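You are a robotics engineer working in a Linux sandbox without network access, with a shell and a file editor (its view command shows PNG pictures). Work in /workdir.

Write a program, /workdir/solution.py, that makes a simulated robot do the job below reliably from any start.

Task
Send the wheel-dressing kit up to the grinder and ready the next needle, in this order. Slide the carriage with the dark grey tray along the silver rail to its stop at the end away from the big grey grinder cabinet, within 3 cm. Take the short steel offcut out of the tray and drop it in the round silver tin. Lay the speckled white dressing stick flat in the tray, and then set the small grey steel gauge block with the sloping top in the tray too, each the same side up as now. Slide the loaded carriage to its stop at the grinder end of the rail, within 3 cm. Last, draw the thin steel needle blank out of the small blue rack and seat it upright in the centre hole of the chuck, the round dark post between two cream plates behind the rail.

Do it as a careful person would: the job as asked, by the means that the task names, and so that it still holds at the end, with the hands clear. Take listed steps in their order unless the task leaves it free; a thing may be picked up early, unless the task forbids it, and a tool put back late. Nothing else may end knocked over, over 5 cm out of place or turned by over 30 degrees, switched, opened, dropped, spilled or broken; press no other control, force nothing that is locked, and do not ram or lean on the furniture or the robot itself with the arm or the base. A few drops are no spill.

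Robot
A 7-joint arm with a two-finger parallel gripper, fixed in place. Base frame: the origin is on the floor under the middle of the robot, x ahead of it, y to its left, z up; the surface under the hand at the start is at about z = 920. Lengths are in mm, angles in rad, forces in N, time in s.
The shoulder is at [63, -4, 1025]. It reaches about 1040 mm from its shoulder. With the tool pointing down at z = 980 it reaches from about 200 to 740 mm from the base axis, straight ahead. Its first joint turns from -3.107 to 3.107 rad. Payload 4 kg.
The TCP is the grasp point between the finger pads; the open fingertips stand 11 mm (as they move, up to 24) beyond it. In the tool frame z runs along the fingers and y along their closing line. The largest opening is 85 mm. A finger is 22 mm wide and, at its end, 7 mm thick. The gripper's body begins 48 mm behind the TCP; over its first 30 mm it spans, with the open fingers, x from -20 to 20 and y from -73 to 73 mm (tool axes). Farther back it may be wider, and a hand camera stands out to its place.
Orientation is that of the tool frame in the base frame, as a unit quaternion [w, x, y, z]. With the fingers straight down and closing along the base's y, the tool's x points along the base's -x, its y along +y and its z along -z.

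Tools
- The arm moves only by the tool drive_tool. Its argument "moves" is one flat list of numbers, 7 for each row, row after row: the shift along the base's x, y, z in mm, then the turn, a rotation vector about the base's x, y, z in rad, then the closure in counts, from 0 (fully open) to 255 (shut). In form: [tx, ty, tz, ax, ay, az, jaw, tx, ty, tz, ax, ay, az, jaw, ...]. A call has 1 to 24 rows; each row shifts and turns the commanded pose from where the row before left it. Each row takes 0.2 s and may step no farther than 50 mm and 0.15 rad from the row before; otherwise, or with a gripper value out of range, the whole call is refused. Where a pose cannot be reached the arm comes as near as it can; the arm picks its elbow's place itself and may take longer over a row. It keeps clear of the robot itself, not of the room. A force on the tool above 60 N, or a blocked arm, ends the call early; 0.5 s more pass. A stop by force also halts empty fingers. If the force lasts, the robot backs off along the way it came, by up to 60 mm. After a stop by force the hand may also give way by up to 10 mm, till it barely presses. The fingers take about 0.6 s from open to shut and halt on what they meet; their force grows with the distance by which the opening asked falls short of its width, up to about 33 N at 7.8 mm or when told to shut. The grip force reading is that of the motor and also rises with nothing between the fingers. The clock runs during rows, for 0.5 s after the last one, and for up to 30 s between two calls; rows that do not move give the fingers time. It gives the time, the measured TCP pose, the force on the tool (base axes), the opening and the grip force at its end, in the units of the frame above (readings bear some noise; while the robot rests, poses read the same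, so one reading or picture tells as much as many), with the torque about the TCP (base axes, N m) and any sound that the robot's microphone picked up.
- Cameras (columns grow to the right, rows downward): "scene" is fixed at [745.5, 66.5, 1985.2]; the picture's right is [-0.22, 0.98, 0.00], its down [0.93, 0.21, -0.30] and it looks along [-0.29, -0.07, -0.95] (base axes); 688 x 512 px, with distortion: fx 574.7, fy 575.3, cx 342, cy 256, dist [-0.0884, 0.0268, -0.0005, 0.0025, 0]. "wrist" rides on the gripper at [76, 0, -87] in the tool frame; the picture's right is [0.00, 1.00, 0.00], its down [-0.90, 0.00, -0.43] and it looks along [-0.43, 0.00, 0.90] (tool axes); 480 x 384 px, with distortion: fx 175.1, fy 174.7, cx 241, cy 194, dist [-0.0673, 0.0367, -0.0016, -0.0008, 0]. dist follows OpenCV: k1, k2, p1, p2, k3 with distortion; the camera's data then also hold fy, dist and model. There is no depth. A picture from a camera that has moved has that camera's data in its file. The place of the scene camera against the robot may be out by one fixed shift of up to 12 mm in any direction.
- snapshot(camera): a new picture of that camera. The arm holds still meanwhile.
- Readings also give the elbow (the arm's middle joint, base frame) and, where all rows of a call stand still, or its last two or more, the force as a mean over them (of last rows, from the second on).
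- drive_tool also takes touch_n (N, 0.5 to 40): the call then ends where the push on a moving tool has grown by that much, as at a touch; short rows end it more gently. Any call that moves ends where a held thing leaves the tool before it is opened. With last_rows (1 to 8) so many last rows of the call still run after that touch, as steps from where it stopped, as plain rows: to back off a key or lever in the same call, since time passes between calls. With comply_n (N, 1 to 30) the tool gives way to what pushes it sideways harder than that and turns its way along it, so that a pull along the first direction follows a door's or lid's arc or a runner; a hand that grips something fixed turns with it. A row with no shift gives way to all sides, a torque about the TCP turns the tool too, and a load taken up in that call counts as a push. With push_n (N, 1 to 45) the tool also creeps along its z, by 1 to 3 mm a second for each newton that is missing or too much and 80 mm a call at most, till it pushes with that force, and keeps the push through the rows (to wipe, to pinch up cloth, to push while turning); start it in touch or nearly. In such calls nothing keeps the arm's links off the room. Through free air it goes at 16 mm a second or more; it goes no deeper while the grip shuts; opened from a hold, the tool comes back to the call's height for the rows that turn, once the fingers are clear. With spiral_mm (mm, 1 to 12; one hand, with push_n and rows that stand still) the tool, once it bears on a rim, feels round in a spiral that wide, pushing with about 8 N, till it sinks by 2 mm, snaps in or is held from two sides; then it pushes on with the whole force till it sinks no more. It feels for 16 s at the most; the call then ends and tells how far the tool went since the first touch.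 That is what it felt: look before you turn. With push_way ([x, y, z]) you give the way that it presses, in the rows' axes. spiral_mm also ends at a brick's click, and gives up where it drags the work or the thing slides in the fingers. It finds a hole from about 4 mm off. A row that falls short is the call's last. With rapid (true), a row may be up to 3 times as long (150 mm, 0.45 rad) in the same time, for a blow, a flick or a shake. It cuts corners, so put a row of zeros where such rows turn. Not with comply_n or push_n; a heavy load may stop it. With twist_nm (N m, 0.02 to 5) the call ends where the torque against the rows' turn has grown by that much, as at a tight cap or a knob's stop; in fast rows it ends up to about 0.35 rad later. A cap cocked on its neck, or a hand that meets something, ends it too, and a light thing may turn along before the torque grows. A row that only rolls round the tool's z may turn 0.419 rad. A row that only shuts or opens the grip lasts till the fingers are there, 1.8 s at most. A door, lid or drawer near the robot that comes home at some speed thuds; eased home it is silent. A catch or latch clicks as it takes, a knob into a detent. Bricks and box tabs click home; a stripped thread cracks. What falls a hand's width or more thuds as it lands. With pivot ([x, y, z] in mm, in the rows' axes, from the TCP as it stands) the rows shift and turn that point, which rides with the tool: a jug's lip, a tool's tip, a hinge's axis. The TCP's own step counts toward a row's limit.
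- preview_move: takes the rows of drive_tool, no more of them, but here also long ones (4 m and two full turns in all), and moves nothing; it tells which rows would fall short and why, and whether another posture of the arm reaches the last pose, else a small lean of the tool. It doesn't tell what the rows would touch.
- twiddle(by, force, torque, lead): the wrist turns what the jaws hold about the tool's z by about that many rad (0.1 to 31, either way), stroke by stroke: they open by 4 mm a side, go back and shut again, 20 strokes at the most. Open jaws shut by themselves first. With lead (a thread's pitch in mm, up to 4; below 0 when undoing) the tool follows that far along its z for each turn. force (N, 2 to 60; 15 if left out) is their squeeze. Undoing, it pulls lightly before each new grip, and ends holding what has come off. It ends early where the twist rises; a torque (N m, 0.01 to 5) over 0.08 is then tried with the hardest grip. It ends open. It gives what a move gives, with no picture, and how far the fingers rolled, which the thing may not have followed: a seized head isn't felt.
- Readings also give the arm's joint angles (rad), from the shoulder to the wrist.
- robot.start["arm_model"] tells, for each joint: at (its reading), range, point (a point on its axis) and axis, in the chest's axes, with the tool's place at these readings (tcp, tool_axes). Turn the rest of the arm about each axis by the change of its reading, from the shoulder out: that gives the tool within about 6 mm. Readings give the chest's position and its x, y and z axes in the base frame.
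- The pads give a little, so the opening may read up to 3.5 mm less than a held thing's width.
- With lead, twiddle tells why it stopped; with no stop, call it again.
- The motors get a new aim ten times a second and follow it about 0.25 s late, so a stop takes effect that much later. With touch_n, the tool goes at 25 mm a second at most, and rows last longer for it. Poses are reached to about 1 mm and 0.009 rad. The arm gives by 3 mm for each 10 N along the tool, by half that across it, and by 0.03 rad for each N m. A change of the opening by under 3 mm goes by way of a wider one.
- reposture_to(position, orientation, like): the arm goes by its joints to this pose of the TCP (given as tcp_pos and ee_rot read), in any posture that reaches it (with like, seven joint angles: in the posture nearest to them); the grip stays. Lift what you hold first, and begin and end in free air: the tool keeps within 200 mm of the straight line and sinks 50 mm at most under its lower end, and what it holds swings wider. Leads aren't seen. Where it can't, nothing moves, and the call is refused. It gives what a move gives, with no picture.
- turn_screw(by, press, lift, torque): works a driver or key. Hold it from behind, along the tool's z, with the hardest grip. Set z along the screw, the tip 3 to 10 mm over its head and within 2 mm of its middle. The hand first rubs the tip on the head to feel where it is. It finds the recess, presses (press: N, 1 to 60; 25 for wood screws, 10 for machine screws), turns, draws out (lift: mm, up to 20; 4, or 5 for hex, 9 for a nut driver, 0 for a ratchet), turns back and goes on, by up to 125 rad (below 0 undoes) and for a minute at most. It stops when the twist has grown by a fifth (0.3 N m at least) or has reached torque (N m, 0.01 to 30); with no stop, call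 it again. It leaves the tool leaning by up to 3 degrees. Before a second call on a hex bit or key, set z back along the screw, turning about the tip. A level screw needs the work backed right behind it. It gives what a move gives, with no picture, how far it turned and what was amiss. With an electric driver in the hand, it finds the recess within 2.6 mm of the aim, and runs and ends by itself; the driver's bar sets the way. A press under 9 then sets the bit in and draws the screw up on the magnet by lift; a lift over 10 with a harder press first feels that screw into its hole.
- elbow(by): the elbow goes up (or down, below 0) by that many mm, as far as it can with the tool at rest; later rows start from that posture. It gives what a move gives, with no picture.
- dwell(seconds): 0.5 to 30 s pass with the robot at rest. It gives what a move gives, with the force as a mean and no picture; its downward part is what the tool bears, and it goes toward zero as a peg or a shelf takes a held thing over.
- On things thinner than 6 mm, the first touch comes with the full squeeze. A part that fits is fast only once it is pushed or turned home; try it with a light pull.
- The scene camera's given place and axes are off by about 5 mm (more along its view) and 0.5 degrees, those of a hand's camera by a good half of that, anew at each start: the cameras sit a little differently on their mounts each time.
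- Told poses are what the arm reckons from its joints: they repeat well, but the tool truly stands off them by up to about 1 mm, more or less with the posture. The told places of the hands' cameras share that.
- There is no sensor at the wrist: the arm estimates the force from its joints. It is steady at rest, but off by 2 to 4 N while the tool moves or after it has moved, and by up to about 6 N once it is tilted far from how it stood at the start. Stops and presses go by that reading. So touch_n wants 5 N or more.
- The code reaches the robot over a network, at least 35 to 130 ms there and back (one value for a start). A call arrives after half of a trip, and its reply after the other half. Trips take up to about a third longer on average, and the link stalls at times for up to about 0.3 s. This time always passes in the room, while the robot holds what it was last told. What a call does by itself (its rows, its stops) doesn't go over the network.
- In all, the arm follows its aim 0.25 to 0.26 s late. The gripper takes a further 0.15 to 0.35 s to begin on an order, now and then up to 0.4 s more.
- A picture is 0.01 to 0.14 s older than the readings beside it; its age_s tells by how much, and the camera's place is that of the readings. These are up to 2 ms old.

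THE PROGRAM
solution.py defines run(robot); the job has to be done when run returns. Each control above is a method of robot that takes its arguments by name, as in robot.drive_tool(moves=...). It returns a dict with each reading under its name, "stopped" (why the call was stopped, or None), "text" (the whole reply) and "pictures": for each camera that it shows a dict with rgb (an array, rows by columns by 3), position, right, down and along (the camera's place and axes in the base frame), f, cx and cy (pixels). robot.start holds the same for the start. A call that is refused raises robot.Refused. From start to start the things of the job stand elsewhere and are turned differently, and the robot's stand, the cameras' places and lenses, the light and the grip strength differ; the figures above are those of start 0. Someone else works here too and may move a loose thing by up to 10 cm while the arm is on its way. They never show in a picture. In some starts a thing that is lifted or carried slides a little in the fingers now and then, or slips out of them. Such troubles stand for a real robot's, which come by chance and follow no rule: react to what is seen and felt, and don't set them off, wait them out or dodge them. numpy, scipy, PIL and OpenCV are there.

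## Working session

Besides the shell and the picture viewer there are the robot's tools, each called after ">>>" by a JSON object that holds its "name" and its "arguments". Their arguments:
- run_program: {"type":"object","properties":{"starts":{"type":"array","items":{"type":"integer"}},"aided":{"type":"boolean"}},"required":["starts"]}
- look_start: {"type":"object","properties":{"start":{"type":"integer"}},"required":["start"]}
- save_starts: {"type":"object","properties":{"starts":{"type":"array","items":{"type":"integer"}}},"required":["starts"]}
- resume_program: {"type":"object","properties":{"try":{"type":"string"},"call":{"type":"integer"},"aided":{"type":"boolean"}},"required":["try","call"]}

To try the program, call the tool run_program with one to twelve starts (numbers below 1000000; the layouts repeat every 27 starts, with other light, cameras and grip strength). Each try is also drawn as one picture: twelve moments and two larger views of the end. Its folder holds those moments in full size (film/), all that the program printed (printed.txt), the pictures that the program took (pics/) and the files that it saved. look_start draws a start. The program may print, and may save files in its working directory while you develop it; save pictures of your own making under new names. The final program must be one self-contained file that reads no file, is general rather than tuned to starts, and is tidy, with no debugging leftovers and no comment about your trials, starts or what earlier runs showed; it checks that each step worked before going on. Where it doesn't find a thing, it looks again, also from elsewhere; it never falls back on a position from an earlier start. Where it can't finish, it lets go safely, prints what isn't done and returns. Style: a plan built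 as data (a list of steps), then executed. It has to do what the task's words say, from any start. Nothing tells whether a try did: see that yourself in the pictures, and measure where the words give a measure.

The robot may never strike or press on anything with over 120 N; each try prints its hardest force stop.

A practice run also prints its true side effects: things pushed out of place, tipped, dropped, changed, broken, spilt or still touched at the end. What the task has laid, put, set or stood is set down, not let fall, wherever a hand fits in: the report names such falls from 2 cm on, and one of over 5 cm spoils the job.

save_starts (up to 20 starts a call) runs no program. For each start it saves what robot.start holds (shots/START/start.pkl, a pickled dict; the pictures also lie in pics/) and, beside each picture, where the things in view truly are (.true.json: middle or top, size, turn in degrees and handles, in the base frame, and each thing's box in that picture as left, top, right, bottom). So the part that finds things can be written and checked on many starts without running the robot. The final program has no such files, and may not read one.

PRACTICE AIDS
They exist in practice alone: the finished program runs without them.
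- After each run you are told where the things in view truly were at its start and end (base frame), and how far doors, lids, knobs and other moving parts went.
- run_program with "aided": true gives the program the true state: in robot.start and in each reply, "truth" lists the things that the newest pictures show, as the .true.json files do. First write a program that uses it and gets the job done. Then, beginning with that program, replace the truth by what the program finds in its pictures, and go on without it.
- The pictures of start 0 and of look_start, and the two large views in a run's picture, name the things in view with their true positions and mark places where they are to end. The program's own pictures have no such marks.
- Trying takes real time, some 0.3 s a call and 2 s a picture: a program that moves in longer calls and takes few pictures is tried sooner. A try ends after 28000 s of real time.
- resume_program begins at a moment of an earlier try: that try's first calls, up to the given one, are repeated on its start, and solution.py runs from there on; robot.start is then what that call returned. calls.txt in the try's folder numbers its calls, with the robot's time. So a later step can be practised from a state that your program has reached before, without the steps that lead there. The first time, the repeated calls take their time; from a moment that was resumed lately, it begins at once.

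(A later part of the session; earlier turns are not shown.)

>>> {"name": "run_program", "arguments": {"starts": [1000,1001,1002,1003,1004,1005,1006,1007,1008,1009,1010,1011]}}

```text
start 1000: the program ran to its end; ended at 298 s after 139 calls; force stops 0; side effects: none; picture: runs/025_start1000/film.png
truly, at the start (base frame, mm): shuttle carriage middle [533.0, -150.0, 978.0], slid to 250.0 (shut 0.0, open 600.0); steel offcut middle [530.0, -170.0, 986.0], turned 0.0 degrees; scrap tin middle [324.0, -78.0, 945.0], turned 114.0 degrees; white dressing stick middle [293.0, 183.0, 932.0], turned 98.0 degrees; shuttle tray top [531.0, -150.0, 984.0], turned -90.0 degrees; angle gauge block middle [457.0, 426.0, 932.0], turned 3.0 degrees; needle blank middle [349.0, 48.0, 986.0], turned -90.0 degrees; index chuck bore top [635.0, 117.0, 1000.0], turned -90.0 degrees; blue needle rack middle [383.0, 50.0, 942.0], turned 0.0 degrees; needle pallet middle [661.0, -72.0, 1196.0], turned -90.0 degrees; needle pallet middle [660.0, -72.0, 1135.0], turned -90.0 degrees; needle pallet middle [661.0, -71.0, 1114.0], turned -91.0 degrees; needle pallet middle [660.0, -73.0, 1094.0], turned -90.0 degrees; needle pallet middle [661.0, -72.0, 1073.0], turned -90.0 degrees; needle pallet middle [660.0, -71.0, 1053.0], turned -91.0 degrees; needle pallet middle [661.0, -73.0, 1033.0], turned -90.0 degrees
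truly, at the end (base frame, mm): shuttle carriage middle [533.0, -400.0, 978.0], slid to -0.0 (shut 0.0, open 600.0); steel offcut middle [326.0, -77.0, 927.0], turned -91.0 degrees; scrap tin middle [324.0, -78.0, 945.0], turned 114.0 degrees; white dressing stick middle [511.0, -377.0, 996.0], turned 90.0 degrees; shuttle tray top [531.0, -400.0, 984.0], turned -90.0 degrees; angle gauge block middle [555.0, -466.0, 996.0], turned 0.0 degrees; needle blank middle [633.0, 116.0, 1059.0], turned -89.0 degrees; index chuck bore top [635.0, 117.0, 1000.0], turned -90.0 degrees; blue needle rack middle [384.0, 50.0, 942.0], turned 0.0 degrees; index chuck middle [635.0, 117.0, 1006.0], turned to 0.0 degrees (shut 0.0, open 240.0); needle pallet middle [660.0, -71.0, 1176.0], turned -91.0 degrees; needle pallet middle [660.0, -72.0, 1135.0], turned -90.0 degrees; needle pallet middle [661.0, -73.0, 1155.0], turned -90.0 degrees; needle pallet middle [661.0, -72.0, 1196.0], turned -90.0 degrees; needle pallet middle [661.0, -71.0, 1114.0], turned -91.0 degrees; needle pallet middle [660.0, -73.0, 1094.0], turned -90.0 degrees
truly, parts that move: shuttle carriage slides from 0 (shut) to 600 (open) mm: 250 at the start, -0 to 600 on the way, -0 at the end; speed switch turns from 0 (shut) to 90 (open) degrees: 0 at the start, 0 to 0 on the way, 0 at the end; start button slides from 0 (shut) to 4 (open) mm: -0 at the start, -0 to -0 on the way, -0 at the end; index chuck turns from 0 (shut) to 240 (open) degrees: 0 at the start, 0 to 0 on the way, 0 at the end; white index wheel turns from 0 (shut) to 240 (open) degrees: 0 at the start, 0 to 0 on the way, 0 at the end; mode switch turns from 0 (shut) to 90 (open) degrees: 0 at the start, 0 to 0 on the way, 0 at the end;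 coolant switch turns from 0 (shut) to 90 (open) degrees: 0 at the start, 0 to 0 on the way, 0 at the end; stop button slides from 0 (shut) to 4 (open) mm: -0 at the start, -0 to -0 on the way, -0 at the end
Done: look over the bench
Done: slide the carriage to its stop away from the grinder
Done: drop the offcut in the tin
Done: lay the dressing stick in the tray
Done: set the gauge block in the tray
Done: slide the carriage to its stop at the grinder
Done: seat the needle in the chuck
Done: take the hand away

start 1001: the program ran to its end; ended at 306 s after 132 calls; force stops 0; side effects: none; picture: runs/025_start1001/film.png
truly, at the start (base frame, mm): shuttle carriage middle [583.0, -100.0, 978.0], slid to 250.0 (shut 0.0, open 600.0); steel offcut middle [580.0, -120.0, 986.0], turned 0.0 degrees; scrap tin middle [451.0, -137.0, 945.0], turned 16.0 degrees; white dressing stick middle [444.0, 212.0, 932.0], turned -108.0 degrees; shuttle tray top [581.0, -100.0, 984.0], turned -90.0 degrees; angle gauge block middle [428.0, 393.0, 932.0], turned -85.0 degrees; needle blank middle [366.0, 62.0, 986.0], turned -90.0 degrees; index chuck bore top [685.0, 167.0, 1000.0], turned -90.0 degrees; blue needle rack middle [400.0, 64.0, 942.0], turned 0.0 degrees; needle pallet middle [710.0, -21.0, 1176.0], turned -91.0 degrees; needle pallet middle [711.0, -22.0, 1196.0], turned -90.0 degrees; needle pallet middle [711.0, -23.0, 1155.0], turned -90.0 degrees; needle pallet middle [710.0, -22.0, 1135.0], turned -90.0 degrees; needle pallet middle [711.0, -21.0, 1114.0], turned -91.0 degrees; needle pallet middle [710.0, -23.0, 1094.0], turned -90.0 degrees; index chuck middle [685.0, 167.0, 1006.0], turned to 0.0 degrees (shut 0.0, open 240.0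)
truly, at the end (base frame, mm): shuttle carriage middle [583.0, -350.0, 978.0], slid to -0.0 (shut 0.0, open 600.0); steel offcut middle [455.0, -137.0, 927.0], turned -90.0 degrees; scrap tin middle [451.0, -137.0, 945.0], turned 16.0 degrees; white dressing stick middle [561.0, -327.0, 996.0], turned -90.0 degrees; shuttle tray top [581.0, -350.0, 984.0], turned -90.0 degrees; angle gauge block middle [590.0, -428.0, 996.0], turned -90.0 degrees; needle blank middle [684.0, 167.0, 1059.0], turned -88.0 degrees; index chuck bore top [685.0, 167.0, 1000.0], turned -90.0 degrees; blue needle rack middle [400.0, 65.0, 942.0], turned -1.0 degrees; index chuck middle [685.0, 167.0, 1006.0], turned to 0.0 degrees (shut 0.0, open 240.0); needle pallet middle [710.0, -21.0, 1176.0], turned -91.0 degrees; needle pallet middle [710.0, -22.0, 1135.0], turned -90.0 degrees; needle pallet middle [711.0, -23.0, 1155.0], turned -90.0 degrees; needle pallet middle [711.0, -22.0, 1196.0], turned -90.0 degrees; needle pallet middle [711.0, -21.0, 1114.0], turned -91.0 degrees; needle pallet middle [710.0, -23.0, 1094.0], turned -90.0 degrees
truly, parts that move: shuttle carriage slides from 0 (shut) to 600 (open) mm: 250 at the start, -0 to 600 on the way, -0 at the end; index chuck turns from 0 (shut) to 240 (open) degrees: 0 at the start, 0 to 0 on the way, 0 at the end; white index wheel turns from 0 (shut) to 240 (open) degrees: 0 at the start, 0 to 0 on the way, 0 at the end; speed switch turns from 0 (shut) to 90 (open) degrees: 0 at the start, 0 to 0 on the way, 0 at the end; mode switch turns from 0 (shut) to 90 (open) degrees: 0 at the start, 0 to 0 on the way, 0 at the end
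Done: look over the bench
Done: slide the carriage to its stop away from the grinder
Done: drop the offcut in the tin
Done: lay the dressing stick in the tray
Done: set the gauge block in the tray
Done: slide the carriage to its stop at the grinder
Done: seat the needle in the chuck
Done: take the hand away

start 1002: the program ran to its end; ended at 335 s after 147 calls; force stops 0; side effects: none; picture: runs/025_start1002/film.png
truly, at the start (base frame, mm): shuttle carriage middle [583.0, -100.0, 978.0], slid to 250.0 (shut 0.0, open 600.0); steel offcut middle [580.0, -120.0, 986.0], turned 0.0 degrees; scrap tin middle [320.0, -244.0, 945.0], turned 58.0 degrees; white dressing stick middle [372.0, 202.0, 932.0], turned 155.0 degrees; shuttle tray top [581.0, -100.0, 984.0], turned -90.0 degrees; angle gauge block middle [356.0, 412.0, 932.0], turned -156.0 degrees; needle blank middle [366.0, 59.0, 986.0], turned -90.0 degrees; index chuck bore top [685.0, 167.0, 1000.0], turned -90.0 degrees; blue needle rack middle [400.0, 61.0, 942.0], turned 0.0 degrees
truly, at the end (base frame, mm): shuttle carriage middle [583.0, -350.0, 978.0], slid to -0.0 (shut 0.0, open 600.0); steel offcut middle [324.0, -243.0, 927.0], turned -91.0 degrees; scrap tin middle [320.0, -244.0, 945.0], turned 58.0 degrees; white dressing stick middle [562.0, -325.0, 996.0], turned 90.0 degrees; shuttle tray top [581.0, -350.0, 984.0], turned -90.0 degrees; angle gauge block middle [593.0, -429.0, 996.0], turned 90.0 degrees; needle blank middle [685.0, 167.0, 1059.0], turned -86.0 degrees; index chuck bore top [685.0, 167.0, 1000.0], turned -90.0 degrees; blue needle rack middle [401.0, 61.0, 942.0], turned 0.0 degrees; index chuck middle [685.0, 167.0, 1006.0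], turned to 0.0 degrees (shut 0.0, open 240.0); needle pallet middle [710.0, -21.0, 1176.0], turned -90.0 degrees; needle pallet middle [710.0, -22.0, 1135.0], turned -90.0 degrees; needle pallet middle [711.0, -23.0, 1155.0], turned -89.0 degrees; needle pallet middle [711.0, -22.0, 1196.0], turned -90.0 degrees; needle pallet middle [711.0, -21.0, 1114.0], turned -91.0 degrees; needle pallet middle [710.0, -23.0, 1094.0], turned -90.0 degrees
truly, parts that move: shuttle carriage slides from 0 (shut) to 600 (open) mm: 250 at the start, -0 to 600 on the way, -0 at the end; index chuck turns from 0 (shut) to 240 (open) degrees: 0 at the start, 0 to 0 on the way, 0 at the end; white index wheel turns from 0 (shut) to 240 (open) degrees: 0 at the start, 0 to 0 on the way, 0 at the end; speed switch turns from 0 (shut) to 90 (open) degrees: 0 at the start, 0 to 0 on the way, 0 at the end; mode switch turns from 0 (shut) to 90 (open) degrees: 0 at the start, 0 to 0 on the way, 0 at the end; start button slides from 0 (shut) to 4 (open) mm: -0 at the start, -0 to -0 on the way, -0 at the end; coolant switch turns from 0 (shut) to 90 (open) degrees: 0 at the start, 0 to 0 on the way, 0 at the end; stop button slides from 0 (shut) to 4 (open) mm: -0 at the start, -0 to -0 on the way, -0 at the end
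Done: look over the bench
Done: slide the carriage to its stop away from the grinder
Done: drop the offcut in the tin
Done: lay the dressing stick in the tray
Done: set the gauge block in the tray
Done: slide the carriage to its stop at the grinder
Done: seat the needle in the chuck
Done: take the hand away

start 1003: the program ran to its end; ended at 295 s after 133 calls; force stops 0; side effects: none; picture: runs/025_start1003/film.png
truly, at the start (base frame, mm): shuttle carriage middle [583.0, -100.0, 978.0], slid to 250.0 (shut 0.0, open 600.0); steel offcut middle [580.0, -120.0, 986.0], turned 0.0 degrees; scrap tin middle [426.0, -40.0, 945.0], turned 10.0 degrees; white dressing stick middle [307.0, 295.0, 932.0], turned -92.0 degrees; shuttle tray top [581.0, -100.0, 984.0], turned -90.0 degrees; angle gauge block middle [477.0, 345.0, 932.0], turned -85.0 degrees; needle blank middle [366.0, 52.0, 986.0], turned -90.0 degrees; index chuck bore top [685.0, 167.0, 1000.0], turned -90.0 degrees; blue needle rack middle [400.0, 54.0, 942.0], turned 0.0 degrees; needle pallet middle [710.0, -21.0, 1176.0], turned -91.0 degrees; index chuck middle [685.0, 167.0, 1006.0], turned to 0.0 degrees (shut 0.0, open 240.0); needle pallet middle [711.0, -22.0, 1196.0], turned -90.0 degrees; needle pallet middle [711.0, -23.0, 1155.0], turned -90.0 degrees; needle pallet middle [710.0, -22.0, 1135.0], turned -90.0 degrees; needle pallet middle [711.0, -21.0, 1114.0], turned -91.0 degrees; needle pallet middle [710.0, -23.0, 1094.0], turned -90.0 degrees
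truly, at the end (base frame, mm): shuttle carriage middle [583.0, -350.0, 978.0], slid to -0.0 (shut 0.0, open 600.0); steel offcut middle [428.0, -39.0, 927.0], turned -90.0 degrees; scrap tin middle [426.0, -40.0, 945.0], turned 10.0 degrees; white dressing stick middle [560.0, -326.0, 996.0], turned -90.0 degrees; shuttle tray top [581.0, -350.0, 984.0], turned -90.0 degrees; angle gauge block middle [589.0, -428.0, 996.0], turned -90.0 degrees; needle blank middle [685.0, 166.0, 1059.0], turned -86.0 degrees; index chuck bore top [685.0, 167.0, 1000.0], turned -90.0 degrees; blue needle rack middle [400.0, 54.0, 942.0], turned 0.0 degrees; index chuck middle [685.0, 167.0, 1006.0], turned to 0.0 degrees (shut 0.0, open 240.0); needle pallet middle [710.0, -21.0, 1176.0], turned -91.0 degrees; needle pallet middle [710.0, -22.0, 1135.0], turned -90.0 degrees; needle pallet middle [711.0, -23.0, 1155.0], turned -90.0 degrees; needle pallet middle [711.0, -22.0, 1196.0], turned -90.0 degrees; needle pallet middle [711.0, -21.0, 1114.0], turned -91.0 degrees; needle pallet middle [710.0, -23.0, 1094.0], turned -90.0 degrees
truly, parts that move: shuttle carriage slides from 0 (shut) to 600 (open) mm: 250 at the start, -0 to 600 on the way, -0 at the end; index chuck turns from 0 (shut) to 240 (open) degrees: 0 at the start, 0 to 0 on the way, 0 at the end; white index wheel turns from 0 (shut) to 240 (open) degrees: 0 at the start, 0 to 0 on the way, 0 at the end; speed switch turns from 0 (shut) to 90 (open) degrees: 0 at the start, 0 to 0 on the way, 0 at the end; mode switch turns from 0 (shut) to 90 (open) degrees: 0 at the start, 0 to 0 on the way, 0 at the end; start button slides from 0 (shut) to 4 (open) mm: -0 at the start, -0 to -0 on the way, -0 at the end
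Done: look over the bench
Done: slide the carriage to its stop away from the grinder
Done: drop the offcut in the tin
Done: lay the dressing stick in the tray
Done: set the gauge block in the tray
Done: slide the carriage to its stop at the grinder
Done: seat the needle in the chuck
Done: take the hand away

start 1004: the program ran to its end; ended at 276 s after 142 calls; force stops 0; side effects: none; picture: runs/025_start1004/film.png
truly, at the start (base frame, mm): shuttle carriage middle [583.0, -100.0, 978.0], slid to 250.0 (shut 0.0, open 600.0); steel offcut middle [580.0, -120.0, 986.0], turned 0.0 degrees; scrap tin middle [400.0, -89.0, 945.0], turned -78.0 degrees; white dressing stick middle [496.0, 375.0, 932.0], turned 99.0 degrees; shuttle tray top [581.0, -100.0, 984.0], turned -90.0 degrees; angle gauge block middle [363.0, 308.0, 932.0], turned -178.0 degrees; needle blank middle [406.0, 98.0, 986.0], turned -90.0 degrees; index chuck bore top [685.0, 167.0, 1000.0], turned -90.0 degrees; speed switch middle [165.0, -373.0, 1100.0], turned to 0.0 degrees (shut 0.0, open 90.0); mode switch middle [165.0, -373.0, 1000.0], turned to 0.0 degrees (shut 0.0, open 90.0); blue needle rack middle [440.0, 100.0, 942.0], turned 0.0 degrees; needle pallet middle [710.0, -21.0, 1176.0], turned -91.0 degrees; needle pallet middle [711.0, -22.0, 1196.0], turned -90.0 degrees; needle pallet middle [711.0, -23.0, 1155.0], turned -90.0 degrees; needle pallet middle [710.0, -22.0, 1135.0], turned -90.0 degrees; needle pallet middle [711.0, -21.0, 1114.0], turned -91.0 degrees
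truly, at the end (base frame, mm): shuttle carriage middle [583.0, 250.0, 978.0], slid to 600.0 (shut 0.0, open 600.0); steel offcut middle [475.0, 140.0, 923.0], turned 154.0 degrees; scrap tin middle [400.0, -89.0, 945.0], turned -78.0 degrees; white dressing stick middle [496.0, 375.0, 932.0], turned 99.0 degrees; shuttle tray top [581.0, 250.0, 984.0], turned -90.0 degrees; angle gauge block middle [363.0, 308.0, 932.0], turned -178.0 degrees; index chuck bore top [685.0, 167.0, 1000.0], turned -90.0 degrees; blue needle rack middle [440.0, 100.0, 942.0], turned 0.0 degrees; index chuck middle [685.0, 167.0, 1006.0], turned to 0.0 degrees (shut 0.0, open 240.0); needle pallet middle [710.0, -21.0, 1176.0], turned -91.0 degrees; needle pallet middle [710.0, -22.0, 1135.0], turned -90.0 degrees; needle pallet middle [711.0, -23.0, 1155.0], turned -90.0 degrees; needle pallet middle [711.0, -22.0, 1196.0], turned -90.0 degrees; needle pallet middle [711.0, -21.0, 1114.0], turned -91.0 degrees; needle pallet middle [710.0, -23.0, 1094.0], turned -90.0 degrees; white index wheel middle [654.0, 368.0, 975.0], turned to 0.0 degrees (shut 0.0, open 240.0)
truly, parts that move: shuttle carriage slides from 0 (shut) to 600 (open) mm: 250 at the start, 250 to 600 on the way, 600 at the end; speed switch turns from 0 (shut) to 90 (open) degrees: 0 at the start, 0 to 0 on the way, 0 at the end; mode switch turns from 0 (shut) to 90 (open) degrees: 0 at the start, 0 to 0 on the way, 0 at the end; start button slides from 0 (shut) to 4 (open) mm: -0 at the start, -0 to -0 on the way, -0 at the end; index chuck turns from 0 (shut) to 240 (open) degrees: 0 at the start, 0 to 0 on the way, 0 at the end; white index wheel turns from 0 (shut) to 240 (open) degrees: 0 at the start, 0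 to 0 on the way, 0 at the end; coolant switch turns from 0 (shut) to 90 (open) degrees: 0 at the start, 0 to 0 on the way, 0 at the end
Done: look over the bench
Done: slide the carriage to its stop away from the grinder
drop the offcut in the tin: the offcut slipped out of the fingers
drop the offcut in the tin: the hand does not fit around the offcut
drop the offcut in the tin: the hand does not fit around the offcut
drop the offcut in the tin: the hand does not fit around the offcut
drop the offcut in the tin: the hand does not fit around the offcut
drop the offcut in the tin: the hand does not fit around the offcut
drop the offcut in the tin: the hand does not fit around the offcut
drop the offcut in the tin: the hand does not fit around the offcut
Not done: drop the offcut in the tin; lay the dressing stick in the tray; set the gauge block in the tray; slide the carriage to its stop at the grinder; seat the needle in the chuck; take the hand away

start 1005: the program ran to its end; ended at 309 s after 134 calls; force stops 0; side effects: none; picture: runs/025_start1005/film.png
truly, at the start (base frame, mm): shuttle carriage middle [583.0, -150.0, 978.0], slid to 250.0 (shut 0.0, open 600.0); steel offcut middle [580.0, -170.0, 986.0], turned 0.0 degrees; scrap tin middle [351.0, -3.0, 945.0], turned 104.0 degrees; white dressing stick middle [346.0, 313.0, 932.0], turned -160.0 degrees; shuttle tray top [581.0, -150.0, 984.0], turned -90.0 degrees; angle gauge block middle [469.0, 544.0, 932.0], turned 119.0 degrees; needle blank middle [366.0, 109.0, 986.0], turned -90.0 degrees; index chuck bore top [685.0, 117.0, 1000.0], turned -90.0 degrees; blue needle rack middle [400.0, 111.0, 942.0], turned 0.0 degrees; needle pallet middle [710.0, -71.0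, 1176.0], turned -91.0 degrees; needle pallet middle [711.0, -72.0, 1196.0], turned -90.0 degrees; needle pallet middle [711.0, -73.0, 1155.0], turned -90.0 degrees; needle pallet middle [710.0, -72.0, 1135.0], turned -90.0 degrees; needle pallet middle [711.0, -71.0, 1114.0], turned -91.0 degrees; needle pallet middle [710.0, -73.0, 1094.0], turned -90.0 degrees; needle pallet middle [711.0, -72.0, 1073.0], turned -90.0 degrees
truly, at the end (base frame, mm): shuttle carriage middle [583.0, -400.0, 978.0], slid to -0.0 (shut 0.0, open 600.0); steel offcut middle [354.0, -2.0, 927.0], turned -90.0 degrees; scrap tin middle [351.0, -3.0, 945.0], turned 104.0 degrees; white dressing stick middle [562.0, -376.0, 996.0], turned 90.0 degrees; shuttle tray top [581.0, -400.0, 984.0], turned -90.0 degrees; angle gauge block middle [593.0, -478.0, 996.0], turned 90.0 degrees; needle blank middle [683.0, 117.0, 1059.0], turned -100.0 degrees; index chuck bore top [685.0, 117.0, 1000.0], turned -90.0 degrees; blue needle rack middle [400.0, 111.0, 942.0], turned 0.0 degrees; index chuck middle [685.0, 117.0, 1006.0], turned to 0.0 degrees (shut 0.0, open 240.0); needle pallet middle [710.0, -71.0, 1176.0], turned -91.0 degrees; needle pallet middle [710.0, -72.0, 1135.0], turned -90.0 degrees; needle pallet middle [711.0, -73.0, 1155.0], turned -90.0 degrees; needle pallet middle [711.0, -72.0, 1196.0], turned -90.0 degrees; needle pallet middle [711.0, -71.0, 1114.0], turned -91.0 degrees; needle pallet middle [710.0, -73.0, 1094.0], turned -90.0 degrees
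truly, parts that move: shuttle carriage slides from 0 (shut) to 600 (open) mm: 250 at the start, -0 to 600 on the way, -0 at the end; index chuck turns from 0 (shut) to 240 (open) degrees: 0 at the start, 0 to 0 on the way, 0 at the end; white index wheel turns from 0 (shut) to 240 (open) degrees: 0 at the start, 0 to 0 on the way, 0 at the end; speed switch turns from 0 (shut) to 90 (open) degrees: 0 at the start, 0 to 0 on the way, 0 at the end; mode switch turns from 0 (shut) to 90 (open) degrees: 0 at the start, 0 to 0 on the way, 0 at the end; start button slides from 0 (shut) to 4 (open) mm: -0 at the start, -0 to -0 on the way, -0 at the end
Done: look over the bench
Done: slide the carriage to its stop away from the grinder
Done: drop the offcut in the tin
Done: lay the dressing stick in the tray
Done: set the gauge block in the tray
Done: slide the carriage to its stop at the grinder
Done: seat the needle in the chuck
Done: take the hand away

start 1006: the program ran to its end; ended at 1079 s after 472 calls; force stops 0; side effects: none; picture: runs/025_start1006/film.png
truly, at the start (base frame, mm): shuttle carriage middle [533.0, -100.0, 978.0], slid to 250.0 (shut 0.0, open 600.0); steel offcut middle [530.0, -120.0, 986.0], turned 0.0 degrees; scrap tin middle [395.0, 33.0, 945.0], turned -84.0 degrees; white dressing stick middle [379.0, 335.0, 932.0], turned 39.0 degrees; shuttle tray top [531.0, -100.0, 984.0], turned -90.0 degrees; angle gauge block middle [283.0, 193.0, 932.0], turned 167.0 degrees; needle blank middle [316.0, 124.0, 986.0], turned -90.0 degrees; index chuck bore top [635.0, 167.0, 1000.0], turned -90.0 degrees; blue needle rack middle [350.0, 126.0, 942.0], turned 0.0 degrees; needle pallet middle [660.0, -21.0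, 1176.0], turned -91.0 degrees; needle pallet middle [661.0, -22.0, 1196.0], turned -90.0 degrees; needle pallet middle [661.0, -23.0, 1155.0], turned -90.0 degrees; needle pallet middle [660.0, -22.0, 1135.0], turned -90.0 degrees; needle pallet middle [661.0, -21.0, 1114.0], turned -91.0 degrees; needle pallet middle [660.0, -23.0, 1094.0], turned -90.0 degrees; needle pallet middle [661.0, -22.0, 1073.0], turned -90.0 degrees
truly, at the end (base frame, mm): shuttle carriage middle [533.0, 250.0, 978.0], slid to 600.0 (shut 0.0, open 600.0); steel offcut middle [397.0, 36.0, 927.0], turned -91.0 degrees; scrap tin middle [395.0, 33.0, 945.0], turned -84.0 degrees; white dressing stick middle [379.0, 335.0, 932.0], turned 39.0 degrees; shuttle tray top [531.0, 250.0, 984.0], turned -90.0 degrees; angle gauge block middle [283.0, 193.0, 932.0], turned 167.0 degrees; needle blank middle [316.0, 124.0, 986.0], turned -90.0 degrees; index chuck bore top [635.0, 167.0, 1000.0], turned -90.0 degrees; blue needle rack middle [350.0, 126.0, 942.0], turned 0.0 degrees; index chuck middle [635.0, 167.0, 1006.0], turned to 0.0 degrees (shut 0.0, open 240.0); needle pallet middle [660.0, -21.0, 1176.0], turned -91.0 degrees; needle pallet middle [660.0, -22.0, 1135.0], turned -90.0 degrees; needle pallet middle [661.0, -23.0, 1155.0], turned -90.0 degrees; needle pallet middle [661.0, -22.0, 1196.0], turned -90.0 degrees; needle pallet middle [661.0, -21.0, 1114.0], turned -91.0 degrees; needle pallet middle [660.0, -23.0, 1094.0], turned -90.0 degrees
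truly, parts that move: shuttle carriage slides from 0 (shut) to 600 (open) mm: 250 at the start, 250 to 600 on the way, 600 at the end; index chuck turns from 0 (shut) to 240 (open) degrees: 0 at the start, 0 to 0 on the way, 0 at the end; white index wheel turns from 0 (shut) to 240 (open) degrees: 0 at the start, 0 to 0 on the way, 0 at the end; speed switch turns from 0 (shut) to 90 (open) degrees: 0 at the start, 0 to 0 on the way, 0 at the end; mode switch turns from 0 (shut) to 90 (open) degrees: 0 at the start, 0 to 0 on the way, 0 at the end
Done: look over the bench
Done: slide the carriage to its stop away from the grinder
drop the offcut in the tin: the check failed
drop the offcut in the tin: the offcut is nowhere to be seen
drop the offcut in the tin: the offcut is nowhere to be seen
drop the offcut in the tin: the offcut is nowhere to be seen
drop the offcut in the tin: the offcut is nowhere to be seen
drop the offcut in the tin: the offcut is nowhere to be seen
drop the offcut in the tin: the offcut is nowhere to be seen
drop the offcut in the tin: the offcut is nowhere to be seen
Not done: drop the offcut in the tin; lay the dressing stick in the tray; set the gauge block in the tray; slide the carriage to its stop at the grinder; seat the needle in the chuck; take the hand away

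start 1007: the program ran to its end; ended at 313 s after 142 calls; force stops 0; side effects: none; picture: runs/025_start1007/film.png
truly, at the start (base frame, mm): shuttle carriage middle [583.0, -50.0, 978.0], slid to 250.0 (shut 0.0, open 600.0); steel offcut middle [580.0, -70.0, 986.0], turned 0.0 degrees; scrap tin middle [313.0, 128.0, 945.0], turned -176.0 degrees; white dressing stick middle [403.0, 329.0, 932.0], turned 145.0 degrees; shuttle tray top [581.0, -50.0, 984.0], turned -90.0 degrees; angle gauge block middle [442.0, 491.0, 932.0], turned 11.0 degrees; needle blank middle [410.0, 148.0, 986.0], turned -90.0 degrees; index chuck bore top [685.0, 217.0, 1000.0], turned -90.0 degrees; blue needle rack middle [444.0, 150.0, 942.0], turned 0.0 degrees; needle pallet middle [710.0, 29.0, 1176.0], turned -91.0 degrees; needle pallet middle [711.0, 28.0, 1196.0], turned -90.0 degrees; needle pallet middle [711.0, 27.0, 1155.0], turned -90.0 degrees; mode switch middle [165.0, -323.0, 1000.0], turned to 0.0 degrees (shut 0.0, open 90.0); needle pallet middle [710.0, 28.0, 1135.0], turned -90.0 degrees; needle pallet middle [711.0, 29.0, 1114.0], turned -91.0 degrees; needle pallet middle [710.0, 27.0, 1094.0], turned -90.0 degrees
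truly, at the end (base frame, mm): shuttle carriage middle [583.0, -300.0, 978.0], slid to -0.0 (shut 0.0, open 600.0); steel offcut middle [315.0, 129.0, 927.0], turned -109.0 degrees; scrap tin middle [313.0, 128.0, 945.0], turned -176.0 degrees; white dressing stick middle [561.0, -274.0, 996.0], turned 90.0 degrees; shuttle tray top [581.0, -300.0, 984.0], turned -90.0 degrees; angle gauge block middle [591.0, -379.0, 996.0], turned -90.0 degrees; needle blank middle [683.0, 217.0, 1059.0], turned -93.0 degrees; index chuck bore top [685.0, 217.0, 1000.0], turned -90.0 degrees; blue needle rack middle [444.0, 150.0, 942.0], turned 0.0 degrees; index chuck middle [685.0, 217.0, 1006.0], turned to 0.0 degrees (shut 0.0, open 240.0); needle pallet middle [710.0, 29.0, 1176.0], turned -91.0 degrees; needle pallet middle [710.0, 28.0, 1135.0], turned -90.0 degrees; needle pallet middle [711.0, 27.0, 1155.0], turned -90.0 degrees; needle pallet middle [711.0, 28.0, 1196.0], turned -90.0 degrees; needle pallet middle [711.0, 29.0, 1114.0], turned -91.0 degrees; white index wheel middle [654.0, 418.0, 975.0], turned to 0.0 degrees (shut 0.0, open 240.0)
truly, parts that move: shuttle carriage slides from 0 (shut) to 600 (open) mm: 250 at the start, -0 to 600 on the way, -0 at the end; mode switch turns from 0 (shut) to 90 (open) degrees: 0 at the start, 0 to 0 on the way, 0 at the end; index chuck turns from 0 (shut) to 240 (open) degrees: 0 at the start, 0 to 0 on the way, 0 at the end; white index wheel turns from 0 (shut) to 240 (open) degrees: 0 at the start, 0 to 0 on the way, 0 at the end; speed switch turns from 0 (shut) to 90 (open) degrees: 0 at the start, 0 to 0 on the way, 0 at the end
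Done: look over the bench
Done: slide the carriage to its stop away from the grinder
Done: drop the offcut in the tin
lay the dressing stick in the tray: the fingers did not close on the dressing stick
Done: lay the dressing stick in the tray
Done: set the gauge block in the tray
Done: slide the carriage to its stop at the grinder
Done: seat the needle in the chuck
Done: take the hand away

start 1008: the program ran to its end; ended at 439 s after 205 calls; force stops 0; side effects: none; picture: runs/025_start1008/film.png
truly, at the start (base frame, mm): shuttle carriage middle [533.0, -100.0, 978.0], slid to 250.0 (shut 0.0, open 600.0); steel offcut middle [530.0, -120.0, 986.0], turned 0.0 degrees; scrap tin middle [265.0, -173.0, 945.0], turned 16.0 degrees; white dressing stick middle [312.0, 68.0, 932.0], turned -6.0 degrees; shuttle tray top [531.0, -100.0, 984.0], turned -90.0 degrees; angle gauge block middle [388.0, 436.0, 932.0], turned 81.0 degrees; needle blank middle [316.0, 139.0, 986.0], turned -90.0 degrees; index chuck bore top [635.0, 167.0, 1000.0], turned -90.0 degrees; blue needle rack middle [350.0, 141.0, 942.0], turned 0.0 degrees; index chuck middle [635.0, 167.0, 1006.0], turned to 0.0 degrees (shut 0.0, open 240.0); white index wheel middle [604.0, 368.0, 975.0], turned to 0.0 degrees (shut 0.0, open 240.0); needle pallet middle [661.0, -22.0, 1196.0], turned -90.0 degrees; needle pallet middle [660.0, -21.0, 1176.0], turned -91.0 degrees; needle pallet middle [661.0, -23.0, 1155.0], turned -90.0 degrees; needle pallet middle [660.0, -22.0, 1135.0], turned -90.0 degrees; needle pallet middle [661.0, -21.0, 1114.0], turned -91.0 degrees
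truly, at the end (base frame, mm): shuttle carriage middle [533.0, -350.0, 978.0], slid to -0.0 (shut 0.0, open 600.0); steel offcut middle [267.0, -171.0, 927.0], turned -90.0 degrees; scrap tin middle [265.0, -173.0, 945.0], turned 16.0 degrees; white dressing stick middle [510.0, -326.0, 996.0], turned 90.0 degrees; shuttle tray top [531.0, -350.0, 984.0], turned -90.0 degrees; angle gauge block middle [540.0, -428.0, 996.0], turned 91.0 degrees; needle blank middle [634.0, 166.0, 1059.0], turned -102.0 degrees; index chuck bore top [635.0, 167.0, 1000.0], turned -90.0 degrees; blue needle rack middle [350.0, 140.0, 942.0], turned 1.0 degrees; index chuck middle [635.0, 167.0, 1006.0], turned to 0.0 degrees (shut 0.0, open 240.0); needle pallet middle [660.0, -21.0, 1176.0], turned -91.0 degrees; needle pallet middle [660.0, -22.0, 1135.0], turned -90.0 degrees; needle pallet middle [661.0, -23.0, 1155.0], turned -90.0 degrees; needle pallet middle [661.0, -22.0, 1196.0], turned -90.0 degrees; needle pallet middle [661.0, -21.0, 1114.0], turned -91.0 degrees; needle pallet middle [660.0, -23.0, 1094.0], turned -90.0 degrees
truly, parts that move: shuttle carriage slides from 0 (shut) to 600 (open) mm: 250 at the start, -0 to 600 on the way, -0 at the end; index chuck turns from 0 (shut) to 240 (open) degrees: 0 at the start, 0 to 0 on the way, 0 at the end; white index wheel turns from 0 (shut) to 240 (open) degrees: 0 at the start, 0 to 0 on the way, 0 at the end; speed switch turns from 0 (shut) to 90 (open) degrees: 0 at the start, 0 to 0 on the way, 0 at the end; mode switch turns from 0 (shut) to 90 (open) degrees: 0 at the start, 0 to 0 on the way, 0 at the end; start button slides from 0 (shut) to 4 (open) mm: -0 at the start, -0 to -0 on the way, -0 at the end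; coolant switch turns from 0 (shut) to 90 (open) degrees: 0 at the start, 0 to 0 on the way, 0 at the end; lamp switch turns from 0 (shut) to 90 (open) degrees: 90 at the start, 90 to 90 on the way, 90 at the end
Done: look over the bench
Done: slide the carriage to its stop away from the grinder
drop the offcut in the tin: the offcut slipped out of the fingers
drop the offcut in the tin: the offcut slipped out of the fingers
Done: drop the offcut in the tin
Done: lay the dressing stick in the tray
Done: set the gauge block in the tray
Done: slide the carriage to its stop at the grinder
Done: seat the needle in the chuck
Done: take the hand away

start 1009: the program ran to its end; ended at 308 s after 146 calls; force stops 0; side effects: none; picture: runs/025_start1009/film.png
truly, at the start (base frame, mm): shuttle carriage middle [533.0, -100.0, 978.0], slid to 250.0 (shut 0.0, open 600.0); steel offcut middle [530.0, -120.0, 986.0], turned 0.0 degrees; scrap tin middle [265.0, 30.0, 945.0], turned -64.0 degrees; white dressing stick middle [362.0, 284.0, 932.0], turned 90.0 degrees; shuttle tray top [531.0, -100.0, 984.0], turned -90.0 degrees; angle gauge block middle [431.0, 249.0, 932.0], turned -142.0 degrees; needle blank middle [316.0, 157.0, 986.0], turned -90.0 degrees; index chuck bore top [635.0, 167.0, 1000.0], turned -90.0 degrees; needle pallet middle [661.0, -22.0, 1196.0], turned -90.0 degrees; needle pallet middle [660.0, -21.0, 1176.0], turned -90.0 degrees; needle pallet middle [660.0, -22.0, 1135.0], turned -90.0 degrees; needle pallet middle [661.0, -21.0, 1114.0], turned -91.0 degrees; needle pallet middle [660.0, -23.0, 1094.0], turned -90.0 degrees; needle pallet middle [661.0, -22.0, 1073.0], turned -90.0 degrees; needle pallet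 middle [660.0, -21.0, 1053.0], turned -90.0 degrees; blue needle rack middle [350.0, 159.0, 942.0], turned 0.0 degrees
truly, at the end (base frame, mm): shuttle carriage middle [533.0, -350.0, 978.0], slid to -0.0 (shut 0.0, open 600.0); steel offcut middle [265.0, 32.0, 927.0], turned -90.0 degrees; scrap tin middle [265.0, 30.0, 945.0], turned -64.0 degrees; white dressing stick middle [510.0, -324.0, 996.0], turned 90.0 degrees; shuttle tray top [531.0, -350.0, 984.0], turned -90.0 degrees; angle gauge block middle [520.0, -433.0, 996.0], turned -91.0 degrees; needle blank middle [635.0, 168.0, 1059.0], turned -105.0 degrees; index chuck bore top [635.0, 167.0, 1000.0], turned -90.0 degrees; blue needle rack middle [350.0, 159.0, 942.0], turned 0.0 degrees; index chuck middle [635.0, 167.0, 1006.0], turned to 0.0 degrees (shut 0.0, open 240.0); needle pallet middle [660.0, -21.0, 1176.0], turned -90.0 degrees; needle pallet middle [660.0, -22.0, 1135.0], turned -90.0 degrees; needle pallet middle [661.0, -23.0, 1155.0], turned -89.0 degrees; needle pallet middle [661.0, -22.0, 1196.0], turned -90.0 degrees; needle pallet middle [661.0, -21.0, 1114.0], turned -91.0 degrees; needle pallet middle [660.0, -23.0, 1094.0], turned -90.0 degrees
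truly, parts that move: shuttle carriage slides from 0 (shut) to 600 (open) mm: 250 at the start, -0 to 600 on the way, -0 at the end; index chuck turns from 0 (shut) to 240 (open) degrees: 0 at the start, 0 to 0 on the way, 0 at the end; white index wheel turns from 0 (shut) to 240 (open) degrees: 0 at the start, 0 to 0 on the way, 0 at the end; speed switch turns from 0 (shut) to 90 (open) degrees: 0 at the start, 0 to 0 on the way, 0 at the end; mode switch turns from 0 (shut) to 90 (open) degrees: 0 at the start, 0 to 0 on the way, 0 at the end; coolant switch turns from 0 (shut) to 90 (open) degrees: 0 at the start, 0 to 0 on the way, 0 at the end; lamp switch turns from 0 (shut) to 90 (open) degrees: 90 at the start, 90 to 90 on the way, 90 at the end
Done: look over the bench
Done: slide the carriage to its stop away from the grinder
Done: drop the offcut in the tin
Done: lay the dressing stick in the tray
Done: set the gauge block in the tray
Done: slide the carriage to its stop at the grinder
Done: seat the needle in the chuck
Done: take the hand away

start 1010: the program ran to its end; ended at 313 s after 138 calls; force stops 0; side effects: none; picture: runs/025_start1010/film.png
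truly, at the start (base frame, mm): shuttle carriage middle [583.0, -150.0, 978.0], slid to 250.0 (shut 0.0, open 600.0); steel offcut middle [580.0, -170.0, 986.0], turned 0.0 degrees; scrap tin middle [413.0, -258.0, 945.0], turned 126.0 degrees; white dressing stick middle [374.0, 169.0, 932.0], turned -133.0 degrees; shuttle tray top [581.0, -150.0, 984.0], turned -90.0 degrees; angle gauge block middle [303.0, 317.0, 932.0], turned -73.0 degrees; needle blank middle [334.0, 48.0, 986.0], turned -90.0 degrees; index chuck bore top [685.0, 117.0, 1000.0], turned -90.0 degrees; start button middle [163.0, -428.0, 1220.0], slid to -0.0 (shut 0.0, open 4.0); speed switch middle [165.0, -423.0, 1100.0], turned to 0.0 degrees (shut 0.0, open 90.0); blue needle rack middle [368.0, 50.0, 942.0], turned 0.0 degrees; mode switch middle [165.0, -423.0, 1000.0], turned to 0.0 degrees (shut 0.0, open 90.0); needle pallet middle [710.0, -71.0, 1176.0], turned -90.0 degrees; needle pallet middle [711.0, -72.0, 1196.0], turned -90.0 degrees; needle pallet middle [710.0, -72.0, 1135.0], turned -90.0 degrees; needle pallet middle [711.0, -71.0, 1114.0], turned -91.0 degrees
truly, at the end (base frame, mm): shuttle carriage middle [583.0, -400.0, 978.0], slid to -0.0 (shut 0.0, open 600.0); steel offcut middle [417.0, -257.0, 926.0], turned -91.0 degrees; scrap tin middle [413.0, -258.0, 945.0], turned 126.0 degrees; white dressing stick middle [560.0, -377.0, 996.0], turned -90.0 degrees; shuttle tray top [581.0, -400.0, 984.0], turned -90.0 degrees; angle gauge block middle [588.0, -477.0, 996.0], turned -90.0 degrees; needle blank middle [683.0, 117.0, 1059.0], turned -91.0 degrees; index chuck bore top [685.0, 117.0, 1000.0], turned -90.0 degrees; blue needle rack middle [368.0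, 50.0, 942.0], turned 0.0 degrees; index chuck middle [685.0, 117.0, 1006.0], turned to 0.0 degrees (shut 0.0, open 240.0); needle pallet middle [710.0, -71.0, 1176.0], turned -90.0 degrees; needle pallet middle [710.0, -72.0, 1135.0], turned -90.0 degrees; needle pallet middle [711.0, -73.0, 1155.0], turned -89.0 degrees; needle pallet middle [711.0, -72.0, 1196.0], turned -90.0 degrees; needle pallet middle [711.0, -71.0, 1114.0], turned -91.0 degrees; needle pallet middle [710.0, -73.0, 1094.0], turned -90.0 degrees
truly, parts that move: shuttle carriage slides from 0 (shut) to 600 (open) mm: 250 at the start, -0 to 600 on the way, -0 at the end; start button slides from 0 (shut) to 4 (open) mm: -0 at the start, -0 to -0 on the way, -0 at the end; speed switch turns from 0 (shut) to 90 (open) degrees: 0 at the start, 0 to 0 on the way, 0 at the end; mode switch turns from 0 (shut) to 90 (open) degrees: 0 at the start, 0 to 0 on the way, 0 at the end; index chuck turns from 0 (shut) to 240 (open) degrees: 0 at the start, 0 to 0 on the way, 0 at the end; white index wheel turns from 0 (shut) to 240 (open) degrees: 0 at the start, 0 to 0 on the way, 0 at the end; coolant switch turns from 0 (shut) to 90 (open) degrees: 0 at the start, 0 to 0 on the way, 0 at the end; stop button slides from 0 (shut) to 4 (open) mm: -0 at the start, -0 to -0 on the way, -0 at the end
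Done: look over the bench
Done: slide the carriage to its stop away from the grinder
Done: drop the offcut in the tin
Done: lay the dressing stick in the tray
Done: set the gauge block in the tray
Done: slide the carriage to its stop at the grinder
Done: seat the needle in the chuck
Done: take the hand away

start 1011: the program ran to its end; ended at 315 s after 137 calls; force stops 0; side effects: none; picture: runs/025_start1011/film.png
truly, at the start (base frame, mm): shuttle carriage middle [583.0, -150.0, 978.0], slid to 250.0 (shut 0.0, open 600.0); steel offcut middle [580.0, -170.0, 986.0], turned 0.0 degrees; scrap tin middle [350.0, -66.0, 945.0], turned 155.0 degrees; white dressing stick middle [397.0, 456.0, 932.0], turned -11.0 degrees; shuttle tray top [581.0, -150.0, 984.0], turned -90.0 degrees; angle gauge block middle [355.0, 196.0, 932.0], turned 86.0 degrees; needle blank middle [366.0, 93.0, 986.0], turned -90.0 degrees; index chuck bore top [685.0, 117.0, 1000.0], turned -90.0 degrees; needle pallet middle [711.0, -72.0, 1196.0], turned -90.0 degrees; blue needle rack middle [400.0, 95.0, 942.0], turned 0.0 degrees; needle pallet middle [710.0, -71.0, 1176.0], turned -91.0 degrees; needle pallet middle [711.0, -73.0, 1155.0], turned -90.0 degrees; needle pallet middle [710.0, -72.0, 1135.0], turned -90.0 degrees; needle pallet middle [711.0, -71.0, 1114.0], turned -91.0 degrees; needle pallet middle [710.0, -73.0, 1094.0], turned -90.0 degrees; start button middle [163.0, -428.0, 1220.0], slid to -0.0 (shut 0.0, open 4.0)
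truly, at the end (base frame, mm): shuttle carriage middle [583.0, -400.0, 978.0], slid to -0.0 (shut 0.0, open 600.0); steel offcut middle [350.0, -66.0, 927.0], turned -91.0 degrees; scrap tin middle [350.0, -66.0, 945.0], turned 155.0 degrees; white dressing stick middle [562.0, -376.0, 996.0], turned -90.0 degrees; shuttle tray top [581.0, -400.0, 984.0], turned -90.0 degrees; angle gauge block middle [593.0, -478.0, 996.0], turned 90.0 degrees; needle blank middle [684.0, 117.0, 1059.0], turned -97.0 degrees; index chuck bore top [685.0, 117.0, 1000.0], turned -90.0 degrees; blue needle rack middle [400.0, 95.0, 942.0], turned 0.0 degrees; index chuck middle [685.0, 117.0, 1006.0], turned to 0.0 degrees (shut 0.0, open 240.0); needle pallet middle [710.0, -71.0, 1176.0], turned -91.0 degrees; needle pallet middle [710.0, -72.0, 1135.0], turned -90.0 degrees; needle pallet middle [711.0, -73.0, 1155.0], turned -90.0 degrees; needle pallet middle [711.0, -72.0, 1196.0], turned -90.0 degrees; needle pallet middle [711.0, -71.0, 1114.0], turned -91.0 degrees; needle pallet middle [710.0, -73.0, 1094.0], turned -90.0 degrees
truly, parts that move: shuttle carriage slides from 0 (shut) to 600 (open) mm: 250 at the start, -0 to 600 on the way, -0 at the end; start button slides from 0 (shut) to 4 (open) mm: -0 at the start, -0 to -0 on the way, -0 at the end; index chuck turns from 0 (shut) to 240 (open) degrees: 0 at the start, 0 to 0 on the way, 0 at the end; white index wheel turns from 0 (shut) to 240 (open) degrees: 0 at the start, 0 to 0 on the way, 0 at the end; speed switch turns from 0 (shut) to 90 (open) degrees: 0 at the start, 0 to 0 on the way, 0 at the end; mode switch turns from 0 (shut) to 90 (open) degrees: 0 at the start, 0 to 0 on the way, 0 at the end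; coolant switch turns from 0 (shut) to 90 (open) degrees: 0 at the start, 0 to 0 on the way, 0 at the end; stop button slides from 0 (shut) to 4 (open) mm: -0 at the start, -0 to -0 on the way, -0 at the end
Done: look over the bench
Done: slide the carriage to its stop away from the grinder
Done: drop the offcut in the tin
Done: lay the dressing stick in the tray
Done: set the gauge block in the tray
Done: slide the carriage to its stop at the grinder
Done: seat the needle in the chuck
Done: take the hand away
```

```bash
cd /workdir && ls runs/025_start1006 runs/025_start1006/pics | head -60; grep -n snapshot runs/025_start1006/calls.txt | head -30; cat sh.py; ls runs/025_start1004/pics | head -70
```

```text
runs/025_start1006:
calls.txt
film
film.png
pics
printed.txt
solution.py

runs/025_start1006/pics:
000_scene.json
000_scene.png
000_wrist.json
000_wrist.png
005_wrist.json
005_wrist.png
006_scene.json
006_scene.png
008_wrist.json
008_wrist.png
011_wrist.json
011_wrist.png
013_wrist.json
013_wrist.png
016_wrist.json
016_wrist.png
019_wrist.json
019_wrist.png
032_wrist.json
032_wrist.png
035_wrist.json
035_wrist.png
039_wrist.json
039_wrist.png
044_wrist.json
044_wrist.png
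056_wrist.json
056_wrist.png
062_wrist.json
062_wrist.png
064_wrist.json
064_wrist.png
066_wrist.json
066_wrist.png
068_wrist.json
068_wrist.png
071_wrist.json
071_wrist.png
073_wrist.json
073_wrist.png
076_wrist.json
076_wrist.png
078_wrist.json
078_wrist.png
080_wrist.json
080_wrist.png
084_wrist.json
084_wrist.png
086_wrist.json
086_wrist.png
090_wrist.json
4:4 7.4 s snapshot
5:5 7.6 s snapshot
7:7 11.3 s snapshot
9:9 14.4 s snapshot
11:11 17.2 s snapshot
13:13 20.2 s snapshot
15:15 42.9 s snapshot
25:25 71.8 s snapshot
27:27 73.9 s snapshot
30:30 80.2 s snapshot
34:34 86.6 s snapshot
43:43 105.3 s snapshot
48:48 113.5 s snapshot
50:50 114.9 s snapshot
52:52 116.3 s snapshot
54:54 117.8 s snapshot
56:56 119.2 s snapshot
58:58 124.6 s snapshot
60:60 125.8 s snapshot
62:62 127.2 s snapshot
64:64 128.8 s snapshot
67:67 132.9 s snapshot
69:69 138.7 s snapshot
72:72 147.1 s snapshot
74:74 151.5 s snapshot
76:76 160.1 s snapshot
79:79 167.9 s snapshot
81:81 172.5 s snapshot
83:83 177.5 s snapshot
85:85 182.0 s snapshot
import sys
from dv import *
run=sys.argv[1]; ims=[]
for n in sys.argv[3:]:
    r=run
    if ':' in n: r,n=n.split(':')
    d=load('runs/%s/v%03d.pkl'%(r,int(n))); im=cv2.cvtColor(d['view'].rgb.astype(np.uint8),cv2.COLOR_RGB2BGR)
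    im=cv2.resize(im,(480,384)); cv2.putText(im,n,(2,14),0,0.5,(0,255,255),1); ims.append(im)
sheet(ims,int(sys.argv[2]))
000_scene.json
000_scene.png
000_wrist.json
000_wrist.png
004_wrist.json
004_wrist.png
005_scene.json
005_scene.png
007_wrist.json
007_wrist.png
010_wrist.json
010_wrist.png
012_wrist.json
012_wrist.png
015_wrist.json
015_wrist.png
018_wrist.json
018_wrist.png
031_wrist.json
031_wrist.png
034_wrist.json
034_wrist.png
038_wrist.json
038_wrist.png
042_wrist.json
042_wrist.png
055_wrist.json
055_wrist.png
058_wrist.json
058_wrist.png
060_wrist.json
060_wrist.png
062_wrist.json
062_wrist.png
064_wrist.json
064_wrist.png
068_wrist.json
068_wrist.png
072_wrist.json
072_wrist.png
076_wrist.json
076_wrist.png
078_wrist.json
078_wrist.png
081_wrist.json
081_wrist.png
083_wrist.json
083_wrist.png
085_wrist.json
085_wrist.png
088_wrist.json
088_wrist.png
092_wrist.json
092_wrist.png
094_wrist.json
094_wrist.png
096_wrist.json
096_wrist.png
099_wrist.json
099_wrist.png
101_wrist.json
101_wrist.png
104_wrist.json
104_wrist.png
108_wrist.json
108_wrist.png
110_wrist.json
110_wrist.png
112_wrist.json
112_wrist.png
```

```bash
cd /workdir && cat dv.py; cat > ps.py <<'E'
import sys,cv2,numpy as np
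run=sys.argv[1]; cols=int(sys.argv[2]); ims=[]
for n in sys.argv[3:]:
    r=run
    if ':' in n: r,n=n.split(':')
    im=cv2.imread('runs/%s/pics/%03d_wrist.png'%(r,int(n))); im=cv2.resize(im,(480,384)); cv2.putText(im,n,(2,14),0,0.5,(0,255,255),1); ims.append(im)
while len(ims)%cols: ims.append(ims[0]*0)
cv2.imwrite('v/m.png',np.vstack([np.hstack(ims[i:i+cols]) for i in range(0,len(ims),cols)]))
E
python3 ps.py 025_start1006 3 62 64 66 68 025_start1004:72 025_start1004:76; cat runs/025_start1006/pics/062_wrist.json
```

```text
import pickle,cv2,numpy as np
from lib import *
np.set_printoptions(precision=2,suppress=True,linewidth=200)
def load(f):
    d=pickle.load(open(f,'rb')); pic=dict(d['pic']); pic['rgb']=cv2.imdecode(pic['rgb'],1)
    v=View(pic,d['mount'] if d['cam']=='wrist' else None)
    if d['cam']=='wrist':
        for box in hand_boxes(d['width'])[0]:
            v.hide(d['pos']+lattice(*[spread(*s,15) for s in box])@d['rot'].T)
    d['view']=v
    if d['rail'] is not None: d['rail']=Frame(*d['rail'])
    return d
NAMES = {RACK:'blue needle rack',TIN:'scrap tin',STICK:'white dressing stick',BLOCK:'angle gauge block',CARDS:'banded card pack'}
def job_of(d):
    j=Job.__new__(Job); j.rail=d['rail']; j.tray=d['tray']; j.things={}
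    for sh,n in NAMES.items():
        t=d['T'].get(n)
        if t: j.things[sh]=Thing(sh,at_level(t['centre'],BENCH if t['centre'][2]<980 else TRAY_FLOOR),np.radians(t['yaw']+(90 if sh is BLOCK else 0)))
    return j
def crop(v,t,txt,r=50,k=1.5):
    im=cv2.cvtColor((255*(v.rgb/255)**0.7).astype(np.uint8),cv2.COLOR_RGB2BGR)
    for e in (-1,1): cv2.circle(im,tuple(int(a) for a in v.project(t.to_base([e*t.shape.length/2,0,t.shape.face]))),4,(0,0,255),1)
    im=cv2.resize(cv2.getRectSubPix(im,(2*r,2*r),tuple(float(a) for a in v.project(t.origin))),None,fx=k,fy=k)
    cv2.putText(im,txt,(2,11),0,0.4,(0,255,255),1); return im
def sheet(ims,cols,out='v/m.png'):
    if not ims: ims=[np.zeros((20,20,3),np.uint8)]
    while len(ims)%cols: ims.append(np.zeros_like(ims[0]))
    cv2.imwrite(out,np.vstack([np.hstack(ims[i:i+cols]) for i in range(0,len(ims),cols)]))
class _R: pass
def arm_of(d,start=0):
    r=_R(); r.start=pickle.load(open('shots/%d/start.pkl'%start,'rb')); a=Arm(r)
    a.reading=dict(r.start,tcp_pos=d['pos'],ee_rot=np.roll(Rotation.from_matrix(d['rot']).as_quat(),1),width=d['width']); return a
{"position": [395.0, 33.8, 1176.2], "right": [-0.0076, -1.0, -0.0023], "down": [-0.9262, 0.0062, 0.3771], "along": [-0.3771, 0.005, -0.9262], "f": 175.1, "cx": 241.0, "cy": 194.0, "fy": 174.7, "dist": [-0.0673, 0.0367, -0.0016, -0.0008, 0], "model": "radial", "age_s": 0.047}
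```

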